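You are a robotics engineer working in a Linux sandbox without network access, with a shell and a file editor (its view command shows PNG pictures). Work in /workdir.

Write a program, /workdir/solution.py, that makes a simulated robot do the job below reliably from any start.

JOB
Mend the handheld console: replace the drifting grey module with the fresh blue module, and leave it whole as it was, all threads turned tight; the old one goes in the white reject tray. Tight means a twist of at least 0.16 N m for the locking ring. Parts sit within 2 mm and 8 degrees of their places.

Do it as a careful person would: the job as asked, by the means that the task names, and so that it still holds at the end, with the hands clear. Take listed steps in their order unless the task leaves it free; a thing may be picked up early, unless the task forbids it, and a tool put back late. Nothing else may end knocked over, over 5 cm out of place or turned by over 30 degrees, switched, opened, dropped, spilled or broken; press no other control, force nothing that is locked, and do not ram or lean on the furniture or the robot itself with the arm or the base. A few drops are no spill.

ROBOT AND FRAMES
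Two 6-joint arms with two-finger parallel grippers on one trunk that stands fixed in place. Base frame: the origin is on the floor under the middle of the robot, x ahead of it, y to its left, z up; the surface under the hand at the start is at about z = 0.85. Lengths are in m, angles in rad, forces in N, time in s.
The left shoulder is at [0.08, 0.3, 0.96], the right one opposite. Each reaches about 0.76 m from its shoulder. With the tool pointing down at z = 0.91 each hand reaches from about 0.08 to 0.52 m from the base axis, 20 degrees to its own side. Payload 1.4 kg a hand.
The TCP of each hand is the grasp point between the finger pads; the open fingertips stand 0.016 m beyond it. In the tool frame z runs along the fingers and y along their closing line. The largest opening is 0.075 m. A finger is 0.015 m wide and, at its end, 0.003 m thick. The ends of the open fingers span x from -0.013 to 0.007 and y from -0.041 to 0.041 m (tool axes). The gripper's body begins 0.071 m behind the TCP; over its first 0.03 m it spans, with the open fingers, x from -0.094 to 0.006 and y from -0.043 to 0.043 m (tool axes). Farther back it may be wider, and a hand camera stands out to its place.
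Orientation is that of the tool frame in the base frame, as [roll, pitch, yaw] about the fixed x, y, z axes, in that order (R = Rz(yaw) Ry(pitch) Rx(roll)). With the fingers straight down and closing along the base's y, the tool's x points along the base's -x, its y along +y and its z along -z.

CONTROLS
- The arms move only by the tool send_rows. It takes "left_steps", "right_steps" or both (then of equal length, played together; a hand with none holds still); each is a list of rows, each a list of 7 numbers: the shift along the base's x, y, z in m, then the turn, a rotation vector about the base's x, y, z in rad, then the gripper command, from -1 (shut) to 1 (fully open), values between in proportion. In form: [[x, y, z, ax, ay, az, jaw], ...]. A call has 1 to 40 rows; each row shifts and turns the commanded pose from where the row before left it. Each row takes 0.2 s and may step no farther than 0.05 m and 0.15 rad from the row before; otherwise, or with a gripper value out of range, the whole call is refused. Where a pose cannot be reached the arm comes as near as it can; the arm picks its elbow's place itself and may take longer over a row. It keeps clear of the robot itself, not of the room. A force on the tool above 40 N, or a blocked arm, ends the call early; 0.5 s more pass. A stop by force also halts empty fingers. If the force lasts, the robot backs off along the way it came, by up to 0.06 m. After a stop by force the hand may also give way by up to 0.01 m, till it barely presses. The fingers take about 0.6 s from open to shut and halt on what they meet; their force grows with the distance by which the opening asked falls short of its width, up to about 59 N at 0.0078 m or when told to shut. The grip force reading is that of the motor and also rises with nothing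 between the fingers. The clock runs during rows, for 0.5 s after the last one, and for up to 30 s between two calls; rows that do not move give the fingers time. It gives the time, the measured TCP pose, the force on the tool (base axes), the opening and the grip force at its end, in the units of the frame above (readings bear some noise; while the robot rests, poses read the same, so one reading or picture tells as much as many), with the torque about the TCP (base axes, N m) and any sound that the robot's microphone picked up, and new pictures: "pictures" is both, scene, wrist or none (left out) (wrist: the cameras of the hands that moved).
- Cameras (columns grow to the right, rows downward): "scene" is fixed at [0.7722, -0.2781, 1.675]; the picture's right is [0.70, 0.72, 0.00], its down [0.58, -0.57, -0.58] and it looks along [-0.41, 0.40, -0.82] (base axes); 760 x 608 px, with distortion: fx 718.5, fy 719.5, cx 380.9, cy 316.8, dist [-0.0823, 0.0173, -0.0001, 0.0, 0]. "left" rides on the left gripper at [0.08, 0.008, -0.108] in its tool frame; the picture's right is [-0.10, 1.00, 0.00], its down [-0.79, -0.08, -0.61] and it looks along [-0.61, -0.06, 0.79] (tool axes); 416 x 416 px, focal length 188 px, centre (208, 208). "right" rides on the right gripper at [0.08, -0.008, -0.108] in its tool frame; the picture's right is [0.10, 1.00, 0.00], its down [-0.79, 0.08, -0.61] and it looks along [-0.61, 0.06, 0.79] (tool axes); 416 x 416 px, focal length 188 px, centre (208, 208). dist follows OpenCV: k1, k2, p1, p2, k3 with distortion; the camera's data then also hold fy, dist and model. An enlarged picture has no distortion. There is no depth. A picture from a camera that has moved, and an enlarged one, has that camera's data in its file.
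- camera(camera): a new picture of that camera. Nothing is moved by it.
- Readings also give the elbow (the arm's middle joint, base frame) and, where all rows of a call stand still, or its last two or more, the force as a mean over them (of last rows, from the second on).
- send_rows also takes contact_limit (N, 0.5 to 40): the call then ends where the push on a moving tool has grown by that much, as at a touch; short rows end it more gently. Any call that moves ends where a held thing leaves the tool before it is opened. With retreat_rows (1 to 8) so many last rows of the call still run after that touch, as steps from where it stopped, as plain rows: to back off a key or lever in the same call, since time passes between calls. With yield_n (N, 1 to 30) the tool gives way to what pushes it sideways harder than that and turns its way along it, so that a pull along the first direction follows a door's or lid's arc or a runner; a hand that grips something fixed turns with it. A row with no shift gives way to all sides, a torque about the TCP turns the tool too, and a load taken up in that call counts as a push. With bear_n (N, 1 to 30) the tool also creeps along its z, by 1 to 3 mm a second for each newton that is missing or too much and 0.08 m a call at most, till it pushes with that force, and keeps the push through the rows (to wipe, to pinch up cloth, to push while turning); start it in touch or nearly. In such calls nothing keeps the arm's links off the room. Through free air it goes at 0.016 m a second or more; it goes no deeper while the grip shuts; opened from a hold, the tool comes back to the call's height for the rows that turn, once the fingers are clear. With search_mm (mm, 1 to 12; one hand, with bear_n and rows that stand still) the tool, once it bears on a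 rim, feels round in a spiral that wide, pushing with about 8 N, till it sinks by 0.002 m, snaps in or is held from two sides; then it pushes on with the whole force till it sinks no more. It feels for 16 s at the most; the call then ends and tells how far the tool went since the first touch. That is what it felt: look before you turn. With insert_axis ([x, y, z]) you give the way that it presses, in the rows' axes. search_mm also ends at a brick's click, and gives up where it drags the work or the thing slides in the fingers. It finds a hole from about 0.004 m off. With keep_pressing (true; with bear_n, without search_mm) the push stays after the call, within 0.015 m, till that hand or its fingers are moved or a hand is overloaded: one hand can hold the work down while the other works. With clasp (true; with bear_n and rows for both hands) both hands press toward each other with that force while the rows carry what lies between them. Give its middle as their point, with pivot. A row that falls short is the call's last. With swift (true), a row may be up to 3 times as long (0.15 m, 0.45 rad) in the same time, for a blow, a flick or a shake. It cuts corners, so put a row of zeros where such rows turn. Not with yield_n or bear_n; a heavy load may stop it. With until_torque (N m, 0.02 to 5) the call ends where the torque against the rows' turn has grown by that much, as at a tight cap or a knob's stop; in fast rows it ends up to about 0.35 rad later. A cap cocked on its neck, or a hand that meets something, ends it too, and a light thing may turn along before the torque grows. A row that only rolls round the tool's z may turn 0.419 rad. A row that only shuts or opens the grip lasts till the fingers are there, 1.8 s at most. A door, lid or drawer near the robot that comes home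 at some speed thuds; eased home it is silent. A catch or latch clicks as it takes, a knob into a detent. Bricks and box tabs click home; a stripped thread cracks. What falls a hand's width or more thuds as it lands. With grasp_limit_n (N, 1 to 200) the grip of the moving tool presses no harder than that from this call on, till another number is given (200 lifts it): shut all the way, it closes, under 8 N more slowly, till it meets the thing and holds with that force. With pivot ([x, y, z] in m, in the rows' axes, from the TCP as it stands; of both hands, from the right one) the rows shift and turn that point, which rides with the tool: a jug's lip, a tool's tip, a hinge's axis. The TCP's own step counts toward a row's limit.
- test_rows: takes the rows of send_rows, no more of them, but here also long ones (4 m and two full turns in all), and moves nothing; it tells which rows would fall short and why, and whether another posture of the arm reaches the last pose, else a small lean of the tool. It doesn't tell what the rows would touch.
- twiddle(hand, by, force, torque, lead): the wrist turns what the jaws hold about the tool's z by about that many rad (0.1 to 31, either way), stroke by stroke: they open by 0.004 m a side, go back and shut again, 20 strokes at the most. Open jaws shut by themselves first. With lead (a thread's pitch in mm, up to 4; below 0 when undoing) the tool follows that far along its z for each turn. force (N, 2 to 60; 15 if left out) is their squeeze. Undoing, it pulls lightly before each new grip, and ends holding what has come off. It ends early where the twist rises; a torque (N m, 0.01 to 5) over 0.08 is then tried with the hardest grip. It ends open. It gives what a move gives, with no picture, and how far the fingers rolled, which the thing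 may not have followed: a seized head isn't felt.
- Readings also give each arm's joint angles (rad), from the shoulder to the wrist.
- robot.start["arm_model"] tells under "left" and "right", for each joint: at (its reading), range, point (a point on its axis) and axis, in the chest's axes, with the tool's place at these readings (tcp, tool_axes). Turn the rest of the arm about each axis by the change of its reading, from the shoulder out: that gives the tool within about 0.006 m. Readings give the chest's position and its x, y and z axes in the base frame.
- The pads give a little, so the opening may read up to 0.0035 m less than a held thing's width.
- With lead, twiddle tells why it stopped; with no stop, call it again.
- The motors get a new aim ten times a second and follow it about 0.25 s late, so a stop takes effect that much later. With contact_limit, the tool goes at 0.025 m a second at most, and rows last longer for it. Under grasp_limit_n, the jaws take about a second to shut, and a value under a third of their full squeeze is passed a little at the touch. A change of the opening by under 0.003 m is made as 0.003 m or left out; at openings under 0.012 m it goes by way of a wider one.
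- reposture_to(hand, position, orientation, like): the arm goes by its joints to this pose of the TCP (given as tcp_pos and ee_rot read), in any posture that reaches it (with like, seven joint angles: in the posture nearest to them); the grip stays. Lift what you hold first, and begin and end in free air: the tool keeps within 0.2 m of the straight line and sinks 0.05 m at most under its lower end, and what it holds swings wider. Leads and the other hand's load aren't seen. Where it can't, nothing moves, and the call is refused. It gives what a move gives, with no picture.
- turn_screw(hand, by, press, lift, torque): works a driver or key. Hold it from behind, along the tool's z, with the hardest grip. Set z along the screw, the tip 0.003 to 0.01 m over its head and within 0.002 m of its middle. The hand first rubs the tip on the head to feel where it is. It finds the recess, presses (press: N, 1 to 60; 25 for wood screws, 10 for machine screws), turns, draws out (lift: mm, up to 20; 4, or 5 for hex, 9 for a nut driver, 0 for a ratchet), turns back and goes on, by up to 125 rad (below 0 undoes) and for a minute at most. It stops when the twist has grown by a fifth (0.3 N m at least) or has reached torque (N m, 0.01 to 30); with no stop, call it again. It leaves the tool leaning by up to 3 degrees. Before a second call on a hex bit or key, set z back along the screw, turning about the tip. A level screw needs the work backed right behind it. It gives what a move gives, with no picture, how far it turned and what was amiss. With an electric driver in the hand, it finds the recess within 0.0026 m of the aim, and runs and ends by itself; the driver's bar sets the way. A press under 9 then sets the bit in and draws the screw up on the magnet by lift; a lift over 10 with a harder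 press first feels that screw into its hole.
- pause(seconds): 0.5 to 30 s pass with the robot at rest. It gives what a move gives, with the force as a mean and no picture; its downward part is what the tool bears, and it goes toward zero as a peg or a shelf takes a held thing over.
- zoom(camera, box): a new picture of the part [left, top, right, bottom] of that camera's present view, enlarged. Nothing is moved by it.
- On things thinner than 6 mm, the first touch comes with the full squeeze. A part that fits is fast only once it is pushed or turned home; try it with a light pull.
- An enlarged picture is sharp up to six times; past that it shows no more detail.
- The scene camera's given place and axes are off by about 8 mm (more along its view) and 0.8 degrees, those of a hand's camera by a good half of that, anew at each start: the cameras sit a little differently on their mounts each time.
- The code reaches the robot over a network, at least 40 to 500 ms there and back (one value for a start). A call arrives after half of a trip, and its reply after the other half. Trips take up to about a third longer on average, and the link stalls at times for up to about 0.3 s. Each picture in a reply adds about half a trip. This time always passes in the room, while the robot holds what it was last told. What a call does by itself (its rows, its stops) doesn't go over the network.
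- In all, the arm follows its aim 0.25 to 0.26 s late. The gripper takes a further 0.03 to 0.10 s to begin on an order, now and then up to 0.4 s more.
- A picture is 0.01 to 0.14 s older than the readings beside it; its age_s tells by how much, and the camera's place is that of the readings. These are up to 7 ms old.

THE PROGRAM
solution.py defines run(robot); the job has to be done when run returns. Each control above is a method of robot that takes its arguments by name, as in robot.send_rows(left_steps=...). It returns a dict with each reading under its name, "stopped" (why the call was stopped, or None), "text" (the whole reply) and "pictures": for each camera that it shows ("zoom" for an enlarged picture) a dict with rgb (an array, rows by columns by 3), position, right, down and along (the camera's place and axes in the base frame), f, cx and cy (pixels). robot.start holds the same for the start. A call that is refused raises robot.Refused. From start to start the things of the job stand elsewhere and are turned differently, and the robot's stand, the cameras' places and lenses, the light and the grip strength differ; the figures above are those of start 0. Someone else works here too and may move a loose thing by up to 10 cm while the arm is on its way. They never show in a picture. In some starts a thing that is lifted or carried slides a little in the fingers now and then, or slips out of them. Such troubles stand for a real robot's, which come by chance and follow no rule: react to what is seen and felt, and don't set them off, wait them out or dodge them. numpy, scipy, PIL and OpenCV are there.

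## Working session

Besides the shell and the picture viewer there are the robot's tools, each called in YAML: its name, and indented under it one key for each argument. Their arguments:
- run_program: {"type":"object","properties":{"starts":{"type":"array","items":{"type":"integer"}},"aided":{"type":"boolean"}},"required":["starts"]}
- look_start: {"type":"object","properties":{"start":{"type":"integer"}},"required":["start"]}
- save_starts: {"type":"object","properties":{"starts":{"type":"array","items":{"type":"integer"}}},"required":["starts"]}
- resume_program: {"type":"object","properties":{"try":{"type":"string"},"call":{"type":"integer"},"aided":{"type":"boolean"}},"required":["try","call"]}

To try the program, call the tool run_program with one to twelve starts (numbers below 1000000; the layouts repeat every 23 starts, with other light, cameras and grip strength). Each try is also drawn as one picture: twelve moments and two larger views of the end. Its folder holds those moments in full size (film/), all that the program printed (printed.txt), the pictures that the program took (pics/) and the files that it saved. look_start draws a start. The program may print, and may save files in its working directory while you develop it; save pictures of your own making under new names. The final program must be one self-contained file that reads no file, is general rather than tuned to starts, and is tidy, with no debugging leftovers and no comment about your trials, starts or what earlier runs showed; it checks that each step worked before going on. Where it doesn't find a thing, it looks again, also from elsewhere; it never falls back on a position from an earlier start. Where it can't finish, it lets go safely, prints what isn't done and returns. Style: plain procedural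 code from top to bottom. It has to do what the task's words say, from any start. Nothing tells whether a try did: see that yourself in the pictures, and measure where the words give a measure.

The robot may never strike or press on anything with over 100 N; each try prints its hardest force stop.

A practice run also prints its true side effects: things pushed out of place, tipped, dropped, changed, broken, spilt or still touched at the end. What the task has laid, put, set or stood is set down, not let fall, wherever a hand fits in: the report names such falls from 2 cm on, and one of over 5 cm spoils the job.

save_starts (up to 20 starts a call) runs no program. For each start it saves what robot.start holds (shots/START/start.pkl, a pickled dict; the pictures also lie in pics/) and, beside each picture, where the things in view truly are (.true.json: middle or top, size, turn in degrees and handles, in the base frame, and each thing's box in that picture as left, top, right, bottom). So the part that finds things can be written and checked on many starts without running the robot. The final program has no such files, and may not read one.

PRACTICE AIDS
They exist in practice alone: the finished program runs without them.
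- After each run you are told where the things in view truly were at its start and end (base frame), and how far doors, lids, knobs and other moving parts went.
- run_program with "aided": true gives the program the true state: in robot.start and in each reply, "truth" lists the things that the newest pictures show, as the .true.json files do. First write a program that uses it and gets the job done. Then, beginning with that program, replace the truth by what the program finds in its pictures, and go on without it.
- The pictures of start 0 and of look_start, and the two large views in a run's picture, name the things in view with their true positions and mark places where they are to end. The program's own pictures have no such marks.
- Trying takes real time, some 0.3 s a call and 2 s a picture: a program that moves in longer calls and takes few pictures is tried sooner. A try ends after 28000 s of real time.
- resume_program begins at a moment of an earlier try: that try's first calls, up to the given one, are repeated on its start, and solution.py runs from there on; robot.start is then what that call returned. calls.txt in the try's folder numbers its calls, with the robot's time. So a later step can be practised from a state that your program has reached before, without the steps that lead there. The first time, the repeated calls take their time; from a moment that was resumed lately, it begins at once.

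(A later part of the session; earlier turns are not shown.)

```bash
cd /workdir; cat dev/src/60_handle.py
```

```text
# ---------------------------------------------------------------- finding loose things

LIKENESS = {   # each part's colour, the width of a view that shows it whole, and the size of its patches of colour
    CAP: ("spot", 0.05, 0.002), COVER: ("orange", 0.14, 0.025), RING: ("gold", 0.08, 0.012),
    OLD: ("spot", 0.05, 0.002), NEW: ("blue", 0.05, 0.005),
}
ROUND = (CAP, RING)
CAP_ON_SIDE = (66, 90)   # its tilt when it lies on stem and rim, or on the rim alone
TILTS = {CAP: (25, 45, 66), COVER: (22, 42), RING: (22, 42), OLD: (25, 45, 70, 100), NEW: (25, 45, 70, 100)}
GRID = 0.002
CONSOLE_MIDDLE = frame([-0.012, -0.091, 0])
BESIDE = {CAP: (0.02, 0.3), COVER: (0, 0.41), RING: (-0.06, 0.31)}   # from the console's middle
ROOM = {CAP: (0.06, 0.08), COVER: (0.124, 0.1), RING: (0.07, 0.09), OLD: (0.06, 0.08), NEW: (0.06, 0.08)}


def seat(name):
    return places["console"] @ SEATS[name]


def middle(name, pose):
    return apply(pose, np.array(GRIPS[name][0]) * MM * [1, 1, 0.7])


def centred(name, pose):
    """The pose of a part whose middle is over this pose."""
    return pose @ frame(-middle(name, np.eye(4)) * [1, 1, 0])


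def lowest(name, pose):
    return min(piece["points"][:, 2].min() for piece in placed(pose, SHAPES[name]))


def tipped(pose):
    return tilt_of(pose) > 10 * DEG


def resting(name, pose):
    """Whether a part stands on the table or in a tray, or is the cap lying there on its side."""
    lies = name == CAP and any(abs(tilt_of(pose) / DEG - tilt) < 4 for tilt in CAP_ON_SIDE)
    return (lies or not tipped(pose)) and lowest(name, pose) < TABLE + 0.009


def known_solids(but):
    """The console and the loose parts whose places are known."""
    loose = set(places) & set(SHAPES) - seated - lost - {but}
    return (placed(places["console"], BODY + console_shape())
            + [piece for name in sorted(loose) for piece in placed(places[name], SHAPES[name])])


def match(arm, name, guesses, span, others=()):
    """Look closely for a part at these rough poses. Gives the best pose and the share of outline that matches."""
    picture = close_up(arm, middle(name, guesses[0]), LIKENESS[name][1] + span)
    firm = all(resting(name, guess) for guess in guesses)
    spread = [0.005, 0.005, 0.002, 0.02, 0.02, 0.1] if firm else [0.005] * 3 + [0.2] * 3
    return recognise(picture, SHAPES[name], guesses, spread, [*fingers(arm), *others], span)


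def note_place(name, pose):
    places[name] = pose if tipped(pose) else upright(pose)
    lost.discard(name)
    fallen.discard(name)
    if tipped(pose) or not resting(name, pose):
        fallen.add(name)


def locate(arm, name):
    """Check that a loose part is about where it should be, and correct its place."""
    others = known_solids(name)
    pose, quality = match(arm, name, [places[name]], 0.015, others)
    if quality < 0.8:
        rival, score = match(arm, name, resting_poses(name, middle(name, places[name])), 0.02, others)
        if score > max(quality + 0.15, 0.8):
            note_place(name, rival)
            raise Trouble(f"the {name} did not lie as expected")
    if quality < 0.6:
        lost.add(name)
        raise Trouble(f"the {name} was not where it should be")
    note_place(name, pose)


def table_map(arm, picture):
    """A grid of points on the table beside the console, and which of them are seen to be bare."""
    xs, ys = np.meshgrid(np.arange(-0.13, 0.13, GRID), np.arange(-0.25, 0.5, GRID), indexing="ij")
    points = apply(upright(places["console"] @ CONSOLE_MIDDLE, TABLE), np.stack([xs, ys, 0 * xs], -1))
    pixels = project(picture, points).astype(np.float32) - 0.5
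    seen = ((pixels > 2) & (pixels < [picture["smooth"].shape[1] - 2, project(picture, pads(arm))[1] - 8])).all(2)
    seen &= (np.abs(xs) > 0.052) | (np.abs(ys) > 0.12)
    for name in set(places) & set(SHAPES) - seated - lost:
        seen &= norm(points - places[name][:3, 3], axis=2) > min(LIKENESS[name][1] / 3, 0.025)
    if not seen.any():
        raise Trouble("no bare table was seen")
    top = np.log(cv2.GaussianBlur(cv2.remap(picture["smooth"], pixels, None, cv2.INTER_LINEAR), (0, 0), 1) + 20)
    change = top - np.median(top[seen], axis=0)
    light = change.mean(2)
    return points, seen & (np.abs(light) < 0.55) & (norm(change - light[..., None], axis=2) < 0.15)


def bare_spots(arm, name):
    """Poses on the table at which this hand can lay a part, the best first. Modules go before the console, midway
    between the arms, and the other parts beside it."""
    centre = places["console"] @ CONSOLE_MIDDLE
    wishes = [apply(centre, [*BESIDE[name], 0])] if name in BESIDE else []
    for wish in wishes + [apply(centre, [-0.09, 0, 0]) * [1, 0, 1], apply(centre, [-0.05, 0.25, 0])]:
        points, bare = table_map(arm, survey(arm, wish))
        sizes = [tuple(int((side + extra) / GRID) | 1 for side in ROOM[name][::-1]) for extra in (0, 0.05)]
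        near, far = (cv2.boxFilter(np.float32(bare), -1, size, borderType=cv2.BORDER_CONSTANT)[::5, ::5]
                     for size in sizes)
        points, far = points[::5, ::5][near > 0.985], far[near > 0.985]
        poses = [centred(name, frame(point, centre[:3, :3]))
                 for point in points[np.argsort(norm((points - wish)[:, :2], axis=1) - 0.15 * far)]]
        poses = [pose for pose in poses[:150] if any(can_hold(arm, hold, [pose], 1.0) for hold in holds(name)[:2])]
        if poses:
            return poses
    raise Trouble(f"no room was found for the {name}")


def hints(picture, name):
    """Spots where the picture shows something of a part's colour that is not known to be something else."""
    colour, _, blur = LIKENESS[name]
    xs, ys = np.meshgrid(np.arange(0.22, 0.64, GRID), np.arange(-0.55, 0.66, GRID))
    points = np.stack([xs, ys, 0 * xs + TABLE + 0.01], -1)
    pixels = project(picture, points).astype(np.float32) - 0.5
    likeness = cv2.remap(colour_map(picture, colour), pixels, None, cv2.INTER_LINEAR)
    likeness = cv2.GaussianBlur(likeness, (0, 0), blur / GRID)
    peaks = (likeness >= cv2.dilate(likeness, np.ones((15, 15)))) & (likeness > 0.28) & (xs < 0.62)
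    free = first_hit(picture, pixels[peaks], [] if name in fallen else known_solids(name))[0] < 0
    blue = hints(picture, NEW) if colour == "spot" else []
    return [spot for spot in points[peaks][free] if all(norm(spot - other) > 0.022 for other in blue)]


def resting_poses(name, spot):
    """The poses in which a part may rest on the table at this spot."""
    ways = range(0, 360, 12)
    angles = [*product([0] if name in ROUND else ways, [0]), *product(ways, CAP_ON_SIDE if name == CAP else [])]
    poses = [frame(spot, euler(way, tilt)) @ frame(-middle(name, np.eye(4))) for way, tilt in angles]
    return [above(pose, TABLE - lowest(name, pose)) for pose in poses]


def leaning_poses(name, spot, picture):
    """The poses of a part seen at this spot that may lean on something or lie on it."""
    turns = [euler(way, tilt, spin) for tilt in (0, *TILTS[name]) for way in range(0, 360, 12)
             for spin in ([0] if name in ROUND or tilt == 0 else range(0, 360, 90))]
    return [frame(on_level(picture, project(picture, spot), TABLE + z), turn) @ frame(-middle(name, np.eye(4)))
            for z in (0.011, 0.027, 0.043) for turn in turns]


def sightings(name):
    """Close looks at what might be a part, first where it was last seen and then all over the table. Unlikely
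    places and poses count for less."""
    last = middle(name, places.get(name, places["console"]))
    first = [last] if name in places else sorted(hints(overview(), name), key=lambda spot: norm(spot - last))[:2]
    for arm, picture in surveys(first):
        found = sorted(hints(picture, name), key=lambda spot: norm(spot - last))[:6]
        near = [spot for spot in found if name not in places or norm((spot - last)[:2]) < 0.15]
        for number, spot in enumerate(found):
            pose, quality = match(arm, name, resting_poses(name, spot), 0.025)
            yield pose, quality - 0.2 * (number >= len(near))
        for spot in [*near[:4], last] if name in fallen else []:
            pose, quality = match(arm, name, leaning_poses(name, spot, picture), 0.025)
            yield pose, quality - 0.1


def search(name):
    """Find a loose part: take the first clear sighting, or else the best of them all."""
    best, bar = None, 0.6
    for pose, quality in sightings(name):
        if quality > bar:
            best, bar = pose, quality
        if quality > 0.8:
            break
    if best is None:
        fallen.add(name)
        raise Trouble(f"the {name} was not found")
    note_place(name, best)
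    step = gap(seat(name), places[name])
    if norm(step[:2]) < 0.003 and not tipped(best) and (name in ROUND or abs(step[5]) < 0.1):
        seated.add(name)


def tray_in(picture):
    """The middle of the white tray with the red lettering, or None."""
    red, green, blue = np.moveaxis(picture["smooth"], 2, 0)
    trays = []
    for spot, sides, outline in patches(picture, colour_map(picture, "white") > 0.75, TABLE + 0.005):
        inside = cv2.erode(cv2.fillConvexPoly(np.zeros(red.shape, np.uint8), outline, 1), np.ones((5, 5))) > 0
        if 0.075 < sides[0] and sides[1] < 0.125 and inside.sum() > 1000:
            redness = red[inside] / (green[inside] + 1)
            if np.percentile(redness, 99.5) > np.median(redness) + 0.05:
                trays.append((np.median(blue[inside] / (red[inside] + 1)), spot))
    return max(trays, key=lambda tray: tray[0])[1] if trays else None


def find_tray():
    right = arms["right"]
    first = places.get("tray", places["console"] @ frame([0, -0.29, 0]))[:3, 3]
    for point in [first, first - [0.06, 0, 0], first + [0.06, 0, 0], *(p for p in LOOKOUTS if p[1] < 0.1)]:
        spot = tray_in(survey(right, point))
        if spot is not None:
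            places["tray"] = frame([*spot[:2], TABLE + 0.004])
            return
    raise Trouble("the reject tray was not found")


# ---------------------------------------------------------------- picking up and setting down

HOVER = 0.04
CARRY = TABLE + 0.044
GRIPS = {   # where the pads go on each part (mm), the least and the most that it reads across (mm), the squeeze (N)
    CAP: ((0, 0, 15.5), 6, 21, 20),
    COVER: ((-12, 0, 14), 50, 56, 200),
    RING: ((0, 0, 13.5), 41, 47, 200),
    OLD: ((0, 0, 15), 12, 24, 200),
    NEW: ((0, 0, 15), 12, 24, 200),
}
YAWS = {name: (0, 180) if name == COVER else (0, 180, 90, -90) for name in SHAPES}   # the sides it can be held by
TURNS = (0, -30, 30, -60, 60, -85, 85)


def holds(name, yaws=(0,), leans=(14, 20, 26)):
    """The tool's poses in a part's axes at which it can be held, the most upright first."""
    return [hand_at((np.array(GRIPS[name][0]) + [along, 0, 0]) * MM, hand_turn(yaw * DEG, lean * DEG))
            for along in ((0, -25, 25) if name == COVER and len(yaws) > 1 else (0,))
            for lean in leans for yaw in yaws]


def hover(pose):
    """The tool's pose from which the open fingers go down to this one."""
    way = UP - pose[2, 1] * pose[:3, 1]
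    return shifted(pose, HOVER * way / norm(way))


def can_hold(arm, hold, poses, bend, margin=0.045):
    return (all(apply(pose @ hold, HAND)[:, 2].min() > TABLE + 0.033 for pose in poses)
            and all(joints_for(arm, hand, margin, bend) is not None
                    for pose in poses for hand in (pose @ hold, hover(pose @ hold))))


def choose(options, what):
    for option in options:
        return option
    raise Trouble(f"no way was found to {what}")


def clearance(name):
    return GRIPS[name][2] * MM + 0.017


def fingertips(pose, opening):
    one = FINGERTIP + [0, opening / 2, 0]
    return apply(pose, one), apply(pose, one * [1, -1, 1])


def opening_at(name, pose, floor=TABLE):
    """The widest opening, or 0 for none, at which the fingers fit down round a loose part with the tool at pose."""
    others = known_solids(name) + snags
    for opening in clearance(name) - np.array([0, 0.006, 0.011]):
        tips = np.vstack(fingertips(pose, opening))
        gaps = [(tips @ piece["planes"][:, :3].T + piece["planes"][:, 3]).max(1).min() for piece in others]
        if min(gaps) > 0.003 and tips[:, 2].min() > floor:
            return opening
    return 0


def gripping(arm, name):
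    return GRIPS[name][1] * MM < arm["width"] < GRIPS[name][2] * MM


def see_in_hand(arm):
    """Measure how the part lies between the fingers."""
    name, guess = arm["holds"], carried(arm)
    if not gripping(arm, name):
        raise Trouble(f"the {name} is not in the fingers")
    shape = SHAPES[name]
    if name == CAP:   # rubber, so the grip squashes it
        shape = [hull("dark", piece["points"] / MM * [1, min(1, arm["width"] / 0.018), 1]) for piece in shape]
    picture = close_up(arm, middle(name, guess), LIKENESS[name][1])
    spread = [0.002] * 3 + [0.05] * 3
    pose, quality, _ = fit([picture], shape, guess, spread, fingers(arm), reach=3 * MM)
    if quality < 0.65 and not (name == CAP and name in fallen):   # a fallen cap is seen end on, and shows no tilt
        across, centre = tool(arm)[:3, 1], middle(name, guess)
        guesses = [frame(centre + UP * z, across * tip * DEG) @ shifted(guess, -centre)
                   for z in (0, -0.005) for tip in range(-24, 25, 8)]
        pose, quality = max((pose, quality), recognise(picture, shape, guesses, spread, fingers(arm), 0.008),
                            key=lambda result: result[1])
    if quality > 0.5:
        arm["load"] = inv(tool(arm)) @ pose
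    return quality > 0.5


def take_hold(arm, name, hold, opening):
    """Lower the open fingers round a part and shut them."""
    pose = places[name] @ hold
    move(arm, pose, pace=0.008, opening=opening)
    for _ in range(3):
        if norm(gap(pose, tool(arm))[:3]) > 0.003 and arm["push"] < 4.5:
            move(arm, pose, pace=0.002)
    if gap(pose, tool(arm))[2] > 0.0045:
        if name not in seated:
            snags.extend(hull("mask", tips / MM + np.eye(3)[np.arange(9) % 3]) for tips in fingertips(pose, opening))
        raise Trouble(f"the fingers met something beside the {name}")
    arm["holds"], arm["load"] = name, inv(hold)
    set_fingers(arm, 0, grasp_limit_n=GRIPS[name][3])
    if not gripping(arm, name):
        raise Trouble(f"the fingers did not shut on the {name}")
    snags.clear()


def let_go(arm, opening=WIDEST):
    """Open the fingers where they are and take them up."""
    arm["holds"] = None
    set_fingers(arm, opening)
    if pads(arm)[2] < CLEAR - 0.02:
        steer(arm, [raised(arm, arm["joints"], 0.03)], 0.008)
        settle(arm)


def pick_up(arm, name, hold):
    make_room(arm, places[name][:3, 3])
    travel(arm, hover(places[name] @ hold), opening=WIDEST)
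    locate(arm, name)
    opening = opening_at(name, places[name] @ hold) or clearance(name) - 0.011
    set_fingers(arm, opening)
    take_hold(arm, name, hold, opening)
    if name not in fallen:
        spots[name] = [places[name], *spots.get(name, [])]
    move(arm, above(tool(arm), 0.015), pace=0.008)
    see_in_hand(arm)


def carry(arm, pose):
    """Take the held part to a pose, low above whatever stands on the table."""
    if norm(pose[:2, 3] - places["console"][:2, 3]) > 0.02:
        make_room(arm, pose[:3, 3])
    goal, step = reach(arm, pose @ inv(arm["load"])), gap(carried(arm), pose)
    stops = [raised(arm, joints, CARRY - lowest(arm["holds"], at))
             for joints, at in ((arm["joints"], carried(arm)), (goal, pose))]
    steer(arm, (stops if norm(step[:2]) > 0.01 or norm(step[3:]) > 0.2 else []) + [goal], 0.025)
    settle(arm)


def set_down(arm, pose):
    name = arm["holds"]
    carry(arm, above(pose, 0.012))
    see_in_hand(arm)
    lead(arm, above(pose, 0.006) @ inv(arm["load"]), above(pose, -0.004) @ inv(arm["load"]))
    if carried(arm)[2, 3] > pose[2, 3] + 0.007:
        raise Trouble(f"something was in the way of the {name}")
    places[name] = carried(arm)
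    if tilt_of(pose) < 40 * DEG:
        places[name] = upright(carried(arm), lowest(name, pose))
        fallen.discard(name)
    let_go(arm, opening_at(name, tool(arm)) or clearance(name) - 0.011)
    try:
        locate(arm, name)
    except Trouble:
        fallen.add(name)
        raise


def lay_aside(arm):
    """Set the held part down on the best spot in reach, or else just below the hand. If that spot is taken, the
    next try uses another."""
    name, options = arm["holds"], spots.get(arm["holds"], [])
    poses = (spot @ frame(turn=UP * turn * DEG) for spot in options[:40] for turn in range(0, 360, 45))
    best = next((pose for pose in poses if can_hold(arm, inv(arm["load"]), [pose], 0.55)),
                above(carried(arm), TABLE - lowest(name, carried(arm))))
    options.sort(key=lambda spot: norm(spot[:2, 3] - best[:2, 3]) < 0.05)
    set_down(arm, best)


def hold_for(arm, name, start, goal, yaws=(0,), bends=(1.0, 0.55)):
    """The hold in which this hand can take a loose part from one pose to another, or None."""
    return next((hold for bend in bends for hold in holds(name, yaws)
                 if opening_at(name, start @ hold) and can_hold(arm, hold, [start, goal], bend)), None)


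def ways_to_turn(name, taker, goal, spots):
    """The hand, hold and new pose by which a part can be laid so that the taker can bring it to the goal."""
    for spot in spots:
        for turn in TURNS:
            pose = frame(spot[:3, 3], UP * (yaw_of(goal) + turn * DEG))
            if hold_for(taker, name, pose, goal) is not None:
                for arm in (taker, other(taker)):
                    hold = hold_for(arm, name, places[name], pose, YAWS[name])
                    if hold is not None and opening_at(name, pose @ hold):
                        yield arm, hold, pose


def ways_to_tilt(name, start, spots, tilts, rise):
    """The hand, hold and new pose by which a part that has tipped over can be laid at one of these tilts. The
    fingers take it higher than usual by rise."""
    own = euler(np.arctan2(start[1, 2], start[0, 2]) / DEG, tilt_of(start) / DEG).T @ start[:3, :3]
    leans = sorted(range(-180, 180, 5), key=lambda lean: abs(lean - 14))
    options = [(arm, shifted(hold, start[2, :3] * rise)) for arm in arms.values()
               for hold in holds(name, YAWS[name], leans)]
    options = [(arm, hold) for arm, hold in options
               if can_hold(arm, hold, [start], 0.55, 0.1) and opening_at(name, start @ hold, lowest(name, start))]
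    for tilt, spot, way in product(tilts, spots, (90, -90, 45, -45, 135, -135, 0, 180)):
        pose = frame(spot[:3, 3], euler(way, tilt) @ own)
        pose = above(pose, TABLE - lowest(name, pose))
        for arm, hold in options:
            if can_hold(arm, hold, [pose], 0.55, 0.1) and opening_at(name, pose @ hold):
                yield arm, hold, pose
                break


def ways_to_right(name, spots):
    """The ways to stand a part up, and then those to lay it so that it can be stood up from there."""
    start = places[name]
    steady, between = ([0], CAP_ON_SIDE[:1]) if name == CAP else ([0, 12, 24, 36], [tilt_of(start) / DEG])
    for rise in (0, 0.003, 0.006):
        yield from ways_to_tilt(name, start, spots, steady, rise)
        for way in ways_to_tilt(name, start, spots, between if tilt_of(start) > 1 else [], rise):
            if any(ways_to_tilt(name, way[2], spots, steady, rise)):
                yield way


def move_over(name, taker, goal):
    """Turn a part where it lies, or else lay it on a bare spot."""
    way = next(ways_to_turn(name, taker, goal, [] if name in fallen else [places[name]]), None)
    if way is None:
        spots[name] = bare_spots(taker, name)
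        way = next(ways_to_right(name, spots[name][:21:7]) if tipped(places[name])
                   else ways_to_turn(name, taker, goal, spots[name][::7]), None)
    if way is None:
        snags.clear()
        lost.add(name)
        raise Trouble(f"no way was found to move the {name}")
    pick_up(way[0], name, way[1])
    set_down(way[0], way[2])


def fetch(arm, name, goal):
    """Get a loose part into this hand, in a hold in which it can be brought to the goal."""
    if arm["holds"] and joints_for(arm, above(goal, 0.03) @ inv(arm["load"]), 0.03, 0.3) is not None:
        return
    for hand in arms.values():
        if hand["holds"]:
            lay_aside(hand)
    for _ in range(4):
        if name in lost:
            search(name)
        if name in seated:
            raise Trouble(f"the {name} has fallen into its place")
        poses = [places[name]]
        if name in ROUND:
            poses = [frame(places[name][:3, 3], UP * (yaw_of(goal) + turn * DEG)) for turn in TURNS]
        for bend in () if tipped(places[name]) else (1.0, 0.55):
            for pose in poses:
                hold = hold_for(arm, name, pose, goal, bends=[bend])
                if hold is not None:
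                    places[name] = pose
                    return pick_up(arm, name, hold)
        move_over(name, arm, goal)
    raise Trouble(f"the {name} could not be taken")
```

```bash
cd /workdir; cat dev/src/70_parts.py dev/src/80_run.py
```

```text
# ---------------------------------------------------------------- taking the console apart

STROKE = (-55 * DEG, 35 * DEG)


def reach_for(arm, name):
    """Shut the fingers on a part that sits on the console."""
    hold = choose((hold for bend in (1.0, 0.55) for hold in holds(name) if can_hold(arm, hold, [seat(name)], bend)),
                  f"reach the {name}")
    travel(arm, hover(seat(name) @ hold), opening=WIDEST)
    look_at_console(arm)
    places[name] = seat(name)
    take_hold(arm, name, hold, clearance(name))


def pull(arm, name, lifts):
    """Pull upward, harder each time. Tells whether the part has come away."""
    start, height = arm["aim"], tool(arm)[2, 3]
    for lift in lifts:
        play(arm, line(arm, arm["aim"], raised(arm, start, lift), 0.004))
        if tool(arm)[2, 3] - height > 0.45 * lift:
            seated.discard(name)
            return True
    play(arm, ramp(arm["aim"], start, 4))
    return False


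def about_socket(arm, angle):
    return places["console"] @ frame(turn=UP * angle) @ inv(arm["load"])


def swing(arm, first, last, pace, rise=0.0):
    """Turn the hand about the socket's axis, from one angle to another."""
    angles = np.linspace(first, last, int(abs(last - first) / pace) + 2)
    path = [reach(arm, above(about_socket(arm, angle), rise)) for angle in angles]
    play(arm, [within_range(arm, b + FRICTION * np.tanh((b - a) / (0.02 * pace))) for a, b in zip(path, path[1:])])


def new_grip(arm, first, last):
    """Let go of the ring, turn back above the console's edges and take hold again."""
    set_fingers(arm, clearance(RING))
    lead(arm, above(about_socket(arm, first), 0.01))
    swing(arm, first, last, 0.12, 0.01)
    lead(arm, about_socket(arm, last))
    set_fingers(arm, 0)
    if not gripping(arm, RING):
        raise Trouble("the fingers did not shut on the locking ring")


def unscrew(arm):
    for stroke in range(12):
        new_grip(arm, STROKE[1] if stroke else 0, STROKE[0])
        swing(arm, *STROKE, 0.12 if stroke else 0.06)
        if stroke > 2 and pull(arm, RING, [0.018]):
            return True
    return False


def take_off(name):
    """Take a part off the console and lay it on the table."""
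    left = arms["left"]
    if name not in spots:
        spots[name] = bare_spots(left, name)
    if name in lost:
        search(name)
    if name in seated:
        hold_console(23)
        reach_for(left, name)
        if not (unscrew(left) if name == RING else pull(left, name, (0.03, 0.042, 0.054, 0.066, 0.08))):
            raise Trouble(f"the {name} did not come off")
    elif name in fallen:
        fetch(left, name, spots[name][0])
    if left["holds"]:
        lay_aside(left)


def reject_old_module():
    right = arms["right"]
    if not right["holds"]:
        find_tray()
    fetch(right, OLD, places["tray"])
    set_down(right, places["tray"])
    find_tray()
    locate(right, OLD)
    if norm(places[OLD][:2, 3] - places["tray"][:2, 3]) > 0.03:
        raise Trouble("the grey module is not in the reject tray")


# ---------------------------------------------------------------- putting it together

ENTRIES = {   # the edge that leads (mm), the tilt about x and y (degrees), and how far off it is first set down (mm)
    NEW: ((-10.5, 11), (-5.5, -5.5), (3, -3)),
    RING: ((-19.5, 0), (0, -5), (-1.5, 0)),
    COVER: ((-62, 27), (-3, -2), (-2, 2)),
}
ENTERED = {NEW: 3.8 * MM, RING: 3.4 * MM, COVER: 1.8 * MM, CAP: 3.8 * MM}   # no higher than this above the seat
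PUSHES = {NEW: (25, 30, 34), COVER: (25, 30, 34), CAP: (13, 18, 23)}


def over_seat(arm, offset):
    """The tool's pose with the held part so far from its seat."""
    return seat(arm["holds"]) @ frame(np.array(offset) * MM) @ inv(arm["load"])


def height_over_seat(arm):
    return (inv(seat(arm["holds"])) @ carried(arm))[2, 3]


def slide_in(arm):
    """Set the part down tilted and a little off, slide its low edge against its stop, and lay it flat."""
    toe, tilt, start = (np.r_[values, 0] for values in ENTRIES[arm["holds"]])
    way = apply(places["console"], -start / norm(start)) - places["console"][:3, 3]

    def pose(offset, share):
        return (places["console"] @ frame((toe + offset) * MM, tilt * share * DEG) @ frame(-toe * MM)
                @ inv(arm["load"]))

    move(arm, pose(start + 10 * UP, 1), pace=0.008)
    work(arm, [(pose(start + 2.5 * UP, 1), 0 * UP, 6), (pose(start + 2.5 * UP, 1), -3.5 * UP, 3),
               (pose(2.5 * UP, 1), 3.6 * way - 3.5 * UP, 8), (pose(1.5 * UP, 0), 2.2 * way - 4.5 * UP, 7),
               (pose(1.5 * UP, 0), -2 * UP, 3)])


def feel_for_stick(arm):
    """Lower the cap onto the stick, and circle lightly on its tip until it drops."""
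    move(arm, over_seat(arm, 10 * UP), pace=0.008)
    work(arm, [(over_seat(arm, 2.4 * UP), 0 * UP, 7), (over_seat(arm, 2.4 * UP), -UP, 2)])
    for radius in (1.5, 3, 4.5):
        if height_over_seat(arm) > ENTERED[CAP]:
            work(arm, [(over_seat(arm, [x, y, 2.4]), -UP, 1) for x, y in [*circle(radius, count=12), (0, 0)]])
    work(arm, [(over_seat(arm, UP), -2 * UP, 3)])


def push_home(arm):
    """Push straight down, harder each time. Tells whether the part snapped in, or else withstands a light pull."""
    for force in PUSHES[arm["holds"]]:
        work(arm, [(over_seat(arm, [0, 0, 0]), -force * UP, 8)])
        if arm["snapped"] or arm["push"] > 31:
            break
    work(arm, [(over_seat(arm, [0, 0, 0]), 0 * UP, 10)])
    return arm["snapped"] or not pull(arm, arm["holds"], [0.03])


def put_on(name):
    """Fetch a part and fix it in its place on the console."""
    left = arms["left"]
    if name in seated:
        take_off(name)
    fetch(left, name, seat(name))
    for attempt in range(6):
        carry(left, above(seat(name), 0.016 if name == CAP else 0.03))
        hold_console()
        see_in_hand(left)
        look_at_console(left)
        left["snapped"] = False
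        if name == CAP:
            feel_for_stick(left)
        else:
            slide_in(left)
        entered = left["snapped"] or height_over_seat(left) < ENTERED[name] + 0.25 * MM * attempt
        if entered and (name == RING or push_home(left)):
            break
    else:
        lay_aside(left)
        raise Trouble(f"the {name} did not go into its place")
    places[name] = seat(name)
    seated.add(name)
    persist(let_go, left, clearance(name))


def screw_down(arm):
    """Turn the ring in short steps until the twist has grown well beyond the wrist's friction. Gives the strokes."""
    twists = []
    for stroke in range(11):
        new_grip(arm, STROKE[0] if stroke else 0, STROKE[1])
        angle = STROKE[1]
        while angle > STROKE[0]:
            step = 3 * DEG if twists and twists[-1] > np.median(twists) + 0.09 else 8.2 * DEG
            first, angle = angle, max(angle - step, STROKE[0])
            swing(arm, first, angle, 0.05)
            twists.append(arm["twist"])
            if np.mean(twists[-2:]) - min(np.median(twists), 0.14) > 0.25:
                return stroke + 1
    raise Trouble("the locking ring did not get tight")


def tighten():
    left = arms["left"]
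    if RING not in seated:
        put_on(RING)
    hold_console()
    reach_for(left, RING)
    strokes = screw_down(left)
    persist(let_go, left, clearance(RING))
    if strokes < 3:
        take_off(RING)
        raise Trouble("the locking ring jammed on its thread")


# ---------------------------------------------------------------- the job

def recover(arm):
    """After a step has gone wrong: keep a loose part that is still in the fingers, else open them and draw back."""
    name = arm["holds"]
    if name:
        set_fingers(arm, 0)
        if not gripping(arm, name):
            places[name] = carried(arm)
            seated.discard(name)
            lost.add(name)
            fallen.add(name)
        elif name not in seated or height_over_seat(arm) > 0.012:
            return seated.discard(name)
    if not arm["presses"]:
        let_go(arm, max(arm["opening"], arm["width"] + 0.015))
        rest(arm)


def persist(step, *arguments):
    """Do a step, trying again where it goes wrong."""
    for attempt in range(TRIES):
        try:
            for arm in list(arms.values())[::(-1) ** (attempt + 1)] if attempt else ():
                recover(arm)
            return step(*arguments)
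        except Trouble:
            if attempt == TRIES - 1:
                raise


TRIES = 10
STEPS = [("find the console", find_console),
         *((f"take off the {name}", take_off, name) for name in (CAP, COVER, RING, OLD)),
         ("put the grey module in the reject tray", reject_old_module),
         *((f"put on the {name}", put_on, name) for name in (NEW, RING)),
         ("tighten the locking ring", tighten),
         *((f"put on the {name}", put_on, name) for name in (COVER, CAP))]


def withdraw(arm):
    """Lay down what the hand still holds, and take the hand out of the way."""
    recover(arm)
    if arm["holds"]:
        lay_aside(arm)
    rest(arm)


def run(robot):
    arms.update(left=new_arm(robot, "left"), right=new_arm(robot, "right"))
    seated.update((CAP, COVER, RING, OLD))
    lost.add(NEW)
    for number, (_, *step) in enumerate(STEPS):
        try:
            persist(*step)
        except Trouble as trouble:
            print(f"Stopped because {trouble}. Not done:", "; ".join(words for words, *_ in STEPS[number:]))
            break
    for arm in arms.values():
        try:
            persist(withdraw, arm)
        except Trouble as trouble:
            print(f"The {arm['name']} hand is not clear, because {trouble}.")
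```

```bash
cd /workdir; cat dev/src/10_geom.py dev/src/20_solids.py dev/src/25_parts.py dev/src/40_arm.py
```

```text
from itertools import product

import cv2
import numpy as np
from scipy.ndimage import map_coordinates
from scipy.optimize import least_squares
from scipy.spatial import ConvexHull
from scipy.spatial.transform import Rotation

MM = 0.001
DEG = np.pi / 180
UP = np.array([0.0, 0.0, 1.0])
inv = np.linalg.inv
norm = np.linalg.norm


# ---------------------------------------------------------------- poses (4 x 4 matrices)

def rotmat(vector):
    return cv2.Rodrigues(np.array(vector, float))[0]


def rotvec(matrix):
    return Rotation.from_matrix(matrix[:3, :3]).as_rotvec()


def euler(way, tilt, spin=0):
    """The turn that spins a thing about its own z and then tilts that axis toward a way, all in degrees."""
    return Rotation.from_euler("ZYZ", [way, tilt, spin], degrees=True).as_matrix()


def frame(place=(0, 0, 0), turn=(0, 0, 0)):
    pose = np.eye(4)
    pose[:3, :3] = turn if np.ndim(turn) == 2 else rotmat(turn)
    pose[:3, 3] = place
    return pose


def apply(pose, points):
    return np.asarray(points) @ pose[:3, :3].T + pose[:3, 3]


def nudge(pose, step):
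    """The pose shifted by step[:3] and turned about its own origin by step[3:], in outer axes."""
    return frame(pose[:3, 3] + step[:3], rotmat(step[3:]) @ pose[:3, :3])


def gap(pose, goal):
    """The step that nudges pose onto goal."""
    return np.r_[goal[:3, 3] - pose[:3, 3], rotvec(goal[:3, :3] @ pose[:3, :3].T)]


def shifted(pose, shift):
    return frame(pose[:3, 3] + shift, pose[:3, :3])


def above(pose, height):
    return shifted(pose, UP * height)


def wrap(angle):
    return (angle + np.pi) % (2 * np.pi) - np.pi


def yaw_of(pose):
    return np.arctan2(pose[1, 0] - pose[0, 1], pose[0, 0] + pose[1, 1])


def tilt_of(pose):
    return np.arccos(np.clip(pose[2, 2], -1, 1))


def upright(pose, z=None):
    return frame([pose[0, 3], pose[1, 3], pose[2, 3] if z is None else z], UP * yaw_of(pose))


# ---------------------------------------------------------------- shapes: convex solids, in mm

def rect(x0, x1, y0, y1):
    return [(x0, y0), (x1, y0), (x1, y1), (x0, y1)]


def circle(radius, x=0.0, y=0.0, count=36):
    angles = np.arange(count) * 2 * np.pi / count
    return np.c_[x + radius * np.cos(angles), y + radius * np.sin(angles)]


def grip_outline(x, half, y0, y1, radius):
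    """The outline of the console's grip: square on the screen's side, rounded on the other."""
    angles = np.linspace(0, np.pi / 2, 6)
    arc = np.c_[half - radius + radius * np.cos(angles), y1 - radius + radius * np.sin(angles)]
    return np.vstack([[(-half, y0), (half, y0)], arc, arc[::-1] * [-1, 1]]) + [x, 0]


def hull(colour, points):
    points = np.asarray(points, float) * MM
    planes = np.unique(ConvexHull(points).equations.round(7), axis=0)
    return {"colour": colour, "points": points, "planes": planes}


def solid(colour, *levels):
    """The hull of outlines, each followed by the heights at which it lies."""
    return hull(colour, [(x, y, z) for outline, *heights in levels for z in heights for x, y in outline])


def placed(pose, shape, colour=None):
    result = []
    for piece in shape:
        normals = piece["planes"][:, :3] @ pose[:3, :3].T
        result.append({"colour": colour or piece["colour"], "points": apply(pose, piece["points"]),
                       "planes": np.c_[normals, piece["planes"][:, 3] - normals @ pose[:3, 3]]})
    return result


# Each part has its origin at the middle of its underside, on the axis of the stick. Its axes are those of the
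# console: x away from the player, y toward the grip with the drifting stick, z up.

def module_shape(plastic):
    plate = [(-10.35, -12.85), (4.45, -12.85), (10.35, -6.95), (10.35, 10.85), (-10.35, 10.85)]
    return [solid(plastic, (plate, 0, 3.15)),
            solid("grey", (rect(-6.5, 6.5, -6.5, 6.5), 3.15, 13.9)),
            solid(plastic, (rect(-4.5, 4.5, 6.5, 9.2), 3.85, 11.15), (rect(-2.2, 2.2, 6.5, 9.2), 13.4)),
            solid(plastic, (rect(6.5, 9.2, -4.5, 4.5), 3.85, 11.15), (rect(6.5, 9.2, -2.2, 2.2), 13.4)),
            solid("metal", (rect(-4, 4, -11.45, -6.5), 3.15, 5.15)),
            solid("metal", (rect(-3.25, 3.25, -11.25, -6.5), 5.15, 8.4)),
            solid("grey", (circle(1.73, count=16), 13.9, 21), (circle(1.05, count=16), 21.7)),
            solid("dark", (circle(4.6, count=24), 13.9, 13.95))]


HUES = ("orange", "gold", "green", "blue", "white")
CAP, COVER, RING, OLD, NEW = "thumb cap", "grip cover", "locking ring", "grey module", "blue module"
SHAPES = {
    CAP: [solid("dark", (circle(9.1), 12.1, 18), (circle(10), 13.8, 16.9)), solid("dark", (circle(4.45), 0, 12.1))],
    COVER: [solid("orange", (grip_outline(-12, 50, -26.66, 27, 17.6), 0, 19.3),
                  (grip_outline(-12, 49, -25.66, 26, 16.6), 20.3)),
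            solid("dark", (rect(-49.6, -26.4, -3.6, 3.6), 20.3, 21.9)),
            solid("dark", (rect(-41.6, -34.4, -11.6, 11.6), 20.3, 21.9)),
            solid("white", (rect(13.8, 32.1, -21.1, 13.1), 20.3, 20.35)),
            solid("mask", (circle(8.5, count=12), 20.3, 20.35))],
    RING: [solid("gold", (circle(22.35), 0, 13.4), (circle(21.55), 15.7)), solid("dark", (circle(6.45), 15.7, 15.75))],
    OLD: module_shape("pale"),
    NEW: module_shape("blue"),
}
SEATS = {name: frame([0, 0, 14.3 * MM if name == CAP else 0]) for name in SHAPES}
POCKET = [(-10.75, -13.25), (4.7, -13.25), (10.75, -7.2), (10.75, 11.25), (-10.75, 11.25)]
SCREEN = [solid("metal", (rect(-62, 38, -155, -27), -14, 3))]
SOCKET = SCREEN + [solid("green", (grip_outline(-12.2, 44.75, -21.7, 21.7, 11.5), -0.05, 0)),
                   solid("metal", (circle(19.15), 0, 4.85)),
                   solid("mask", (POCKET, 4.85, 4.9)),
                   solid("metal", (rect(32.35, 36, -24, 7), 0, 3.6)),
                   solid("metal", (rect(-60, -56.45, -24, 7), 0, 3.6)),
                   solid("metal", (rect(-42, -26, 21.55, 25), 0, 3.6))]
LEFT_GRIP = (SCREEN + SHAPES[COVER][:-1] + placed(SEATS[CAP], SHAPES[CAP])
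             + [solid("dark", (circle(7.4), 20.3, 20.35))])
RIGHT_STICK = frame([0, -182 * MM, 0])
RIGHT_GRIP = placed(inv(RIGHT_STICK), SCREEN) + [
    solid("orange", (grip_outline(-12, 50, -26.8, 27, 17.6) * [1, -1], -1.2, 18.5),
          (grip_outline(-12, 48.2, -25, 25.2, 15.8) * [1, -1], 20.3)),
    solid("dark", (circle(9.85), 27.6, 30.9)),
    solid("dark", (circle(6.8, count=24), 20.3), (circle(4.4, count=24), 27.6)),
    *(solid("dark", (circle(4.5, x + row, y, 16), 20.3, 21.9))
      for x, y in ((-46, 13), (-43, 0), (-38, -13)) for row in (0, 14))]
BODY = [solid("metal", (rect(-62, 38, -209, 27), -14, 0))] + placed(RIGHT_STICK, RIGHT_GRIP)
HAND = np.array([(80, 0, -108), *((x, y, -71) for x in (-94, 6) for y in (-43, 43))]) * MM   # camera and housing
FINGERTIP = np.array([(x, thickness, z) for x0, x1, thickness, z in ((-8, 4, 3, 16), (-17, 5, 5, 5), (-25, 5, 7, -6))
                      for x in np.linspace(x0, x1, 3)]) * MM
FINGER = [hull("mask", [(x, y, z) for x0, x1, thickness, z in levels for x in (x0, x1) for y in (-0.5, thickness)])
          for levels in ([(-9, 5, 4, 17), (-26, 6, 8, -6)], [(-26, 6, 8, -6), (-34, 9, 21, -40)])]

# ---------------------------------------------------------------- the arms

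JOINTS = [0, 1, 3, 4, 5, 6]
STIFFNESS = np.array([80.0, 80.0, 80.0, 10.0, 10.0, 10.0])        # N m per rad
FRICTION = np.array([0.005, 0.016, 0.011, 0.007, 0.008, 0.008])   # rad by which a joint trails its aim
PAD = np.array([-2.0, 0.0, 10.0]) * MM                            # where the fingers hold things, in tool axes
WIDEST = 0.075

arms = {}


class Trouble(Exception):
    """A step did not work."""


def new_arm(robot, name):
    model = robot.start["arm_model"][name]
    axes = np.array(model["axis"])[JOINTS]
    arm = {"robot": robot, "name": name, "axes": axes / norm(axes, axis=1, keepdims=True),
           "points": np.array(model["point"])[JOINTS], "at": np.array(model["at"])[JOINTS],
           "range": np.array(model["range"])[JOINTS].T, "tool": frame(model["tcp"], squared(model["tool_axes"])),
           "chest": frame(robot.start["chest position"], squared(robot.start["chest axes"])),
           "offsets": np.zeros(6), "shift": np.eye(4), "side": 1 if name == "left" else -1,
           "opening": WIDEST, "holds": None, "presses": False, "force": 23, "snapped": False}
    take_reading(arm, robot.start)
    camera = robot.start["pictures"][name]
    arm["aim"] = arm["joints"]
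    arm["lens"] = {"f": camera["f"], "centre": np.array([camera["cx"], camera["cy"]]), "size": camera["rgb"].shape[0]}
    arm["mount"] = arm["rated mount"] = inv(tool(arm)) @ camera_pose(camera)
    return arm


def squared(axes):
    """The rotation nearest to these three axes."""
    left, _, right = np.linalg.svd(np.transpose(axes))
    return left @ right


def camera_pose(camera):
    return frame(camera["position"], squared([camera["right"], camera["down"], camera["along"]]))


def forward(arm, joints):
    """The tool's pose as it reads at these joint angles, and its Jacobian."""
    pose, axes, points = arm["chest"], [], []
    for axis, point, angle in zip(arm["axes"], arm["points"], joints - arm["at"]):
        axes.append(pose[:3, :3] @ axis)
        points.append(apply(pose, point))
        turn = rotmat(axis * angle)
        pose = pose @ frame(point - turn @ point, turn)
    pose = pose @ arm["tool"]
    return pose, np.vstack([np.cross(axes, pose[:3, 3] - points).T, np.transpose(axes)])


def backward(arm, goal, joints):
    """The joint angles near these at which the tool's pose reads as goal, or None."""
    for _ in range(30):
        pose, jacobian = forward(arm, joints)
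        miss = gap(pose, goal)
        if np.abs(miss).max() < 1e-5:
            return joints
        step = np.linalg.solve(jacobian.T @ jacobian + 1e-6 * np.eye(6), jacobian.T @ miss)
        joints = joints + step / max(1, np.abs(step).max() / 0.4)
    return None


def tool(arm, joints=None):
    """The tool's true pose, as far as the calibration knows it."""
    return arm["shift"] @ forward(arm, (arm["joints"] if joints is None else joints) + arm["offsets"])[0]


def joints_for(arm, pose, margin=0.05, bend=0.55):
    """The joint readings at which the tool truly has this pose, or None where that takes a joint too near its end
    or the elbow too straight."""
    out = pose[:3, 3] - apply(arm["chest"], arm["points"][0])
    bearing, sign = np.arctan2(out[1], out[0]), arm["axes"][0, 2]
    seed = np.array([sign * bearing, 0.7, 1.0, 1.3, np.pi / 2, sign * wrap(bearing - heading(pose))])
    joints = backward(arm, inv(arm["shift"]) @ pose, seed)
    if joints is None:
        return None
    joints = joints - arm["offsets"]
    room = np.minimum(joints - arm["range"][0], arm["range"][1] - joints)
    return joints if room.min() > margin and joints[2] > bend else None


def hand_turn(yaw, lean, toward=None):
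    """Fingers down, closing across the way yaw, and tipped by lean toward that way or another."""
    toward = yaw if toward is None else toward
    return rotmat(lean * np.array([np.sin(toward), -np.cos(toward), 0])) @ rotmat(UP * yaw) @ np.diag([-1, 1, -1])


def heading(pose):
    return np.arctan2(-pose[0, 1], pose[1, 1])


def hand_at(point, turn):
    """The tool's pose with the finger pads at this point."""
    return frame(point - turn @ PAD, turn)


def pads(arm):
    return apply(tool(arm), PAD)


def carried(arm):
    """The pose of the part in the fingers."""
    return tool(arm) @ arm["load"]


def take_reading(arm, reply):
    side = arm["name"]
    pose = frame(reply[side + "_tcp_pos"], Rotation.from_euler("xyz", reply[side + "_ee_rot"]).as_matrix())
    arm["joints"] = backward(arm, pose, np.array(reply[side + "_joint angles"])[JOINTS])
    arm["width"] = reply[side + "_gripper_width"]
    arm["twist"] = reply[side + "_ft_torque"][2]
    arm["push"] = reply[side + "_ft_force"][2]


def play(arm, path, opening=None, **options):
    """Lead the arm's aim through a list of joint angles, one row each. A stop slackens both arms."""
    arm["opening"] = arm["opening"] if opening is None else min(opening, WIDEST)
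    jaw = 2 * arm["opening"] / WIDEST - 1
    poses = [forward(arm, joints)[0] for joints in [arm["aim"], *path]]
    rows = []
    for step in map(gap, poses, poses[1:]):
        count = int(max(norm(step[:3]) / 0.045, norm(step[3:]) / 0.14)) + 1
        rows += [[*map(float, step / count), float(jaw)]] * count
    for start in range(0, len(rows), 40):
        try:
            reply = arm["robot"].send_rows(**{arm["name"] + "_steps": rows[start:start + 40]}, **options)
        except arm["robot"].Refused as refusal:
            arm["aim"] = arm["joints"]
            raise Trouble(f"a move was refused ({refusal})")
        for hand in arms.values():
            take_reading(hand, reply)
            if hand["presses"] and hand["push"] < 8:
                hand["presses"], hand["aim"] = False, hand["joints"]
        arm["snapped"] |= "snap" in reply["text"]
        if reply["stopped"] or "out of reach" in reply["text"]:
            arm["aim"] = arm["joints"]
            raise Trouble(reply["stopped"] or f"a pose was out of the {arm['name']} hand's reach")
    arm["aim"] = path[-1]


def line(arm, first, last, pace):
    """Joint angles from first to last, with the wrist turning evenly and the tool going straight."""
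    start = forward(arm, first)[0]
    step = gap(start, forward(arm, last)[0])
    turn = max(norm(step[3:]), 1.4 * np.abs(last - first)[:4].max())
    count = int(max(norm(step[:3]) / pace, turn / min(8 * pace, 0.13))) + 1
    steps = np.r_[np.ones(count - 1), (0.6, 0.3, 0.1) if pace > 0.01 else 1]
    path = []
    for share in np.cumsum(steps) / count:
        joints = first + share * (last - first)
        for _ in range(3):
            pose, jacobian = forward(arm, joints)
            joints[:3] += np.linalg.solve(jacobian[:3, :3], start[:3, 3] + share * step[:3] - pose[:3, 3])
        path.append(joints)
    return path


def reach(arm, pose):
    joints = joints_for(arm, pose, margin=0.03, bend=0.3)
    if joints is None:
        raise Trouble(f"the {arm['name']} hand cannot reach {np.round(pose[:3, 3], 3)}")
    return joints


def within_range(arm, joints):
    return np.clip(joints, arm["range"][0] + 0.03, arm["range"][1] - 0.03)


def raised(arm, joints, height):
    """The joint angles with the tool that much higher; at the wrist's limit the hand tips instead."""
    for _ in range(8):
        joints = within_range(arm, joints + np.linalg.solve(forward(arm, joints)[1], np.r_[UP * height / 8, 0, 0, 0]))
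    return joints


def steer(arm, goals, pace, opening=None):
    """Lead the aim straight from one set of joint angles to the next, each joint ahead by as much as it trails."""
    path, last = [], arm["aim"]
    for goal in goals:
        for joints in line(arm, last, goal, pace):
            path.append(within_range(arm, joints + FRICTION * np.tanh((joints - last) / min(0.1 * pace, 0.001))))
            last = joints
    play(arm, path + [last], opening)


def lead(arm, *poses, pace=0.004, opening=None):
    """Lead the aim through poses at which the hand may be touching something."""
    steer(arm, [reach(arm, pose) for pose in poses], pace, opening)


def settle(arm):
    """What the arm ends off its aim in free air is partly drift of the aim, and is allowed for."""
    arm["aim"] = arm["aim"] + 0.4 * (arm["joints"] - arm["aim"])


def move(arm, *poses, pace=0.025, opening=None):
    lead(arm, *poses, pace=pace, opening=opening)
    settle(arm)


def loaded(arm, joints, force):
    """The aim at which the finger pads, staying at these joint angles, press with this force."""
    pose, jacobian = forward(arm, joints + arm["offsets"])
    return within_range(arm, joints + jacobian.T @ np.r_[force, np.cross(pose[:3, :3] @ PAD, force)] / STIFFNESS)


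def ramp(first, last, count):
    return list(np.linspace(first, last, count + 1)[1:])


def work(arm, stages):
    """Take the hand through stages of (pose, force, rows), so that at each pose it pushes with that force."""
    path, last, load = [], arm["joints"], arm["aim"] - arm["joints"]
    for pose, force, count in stages:
        joints = reach(arm, pose)
        aim = loaded(arm, joints, np.array(force, float))
        trail = FRICTION * np.tanh((joints - last) / 0.003)
        path += [within_range(arm, step + trail) for step in ramp(last + load, aim, count)]
        last, load = joints, aim - joints
    play(arm, path + [last + load])


def set_fingers(arm, opening, **options):
    play(arm, [arm["aim"]] * 2, opening, **options)
```

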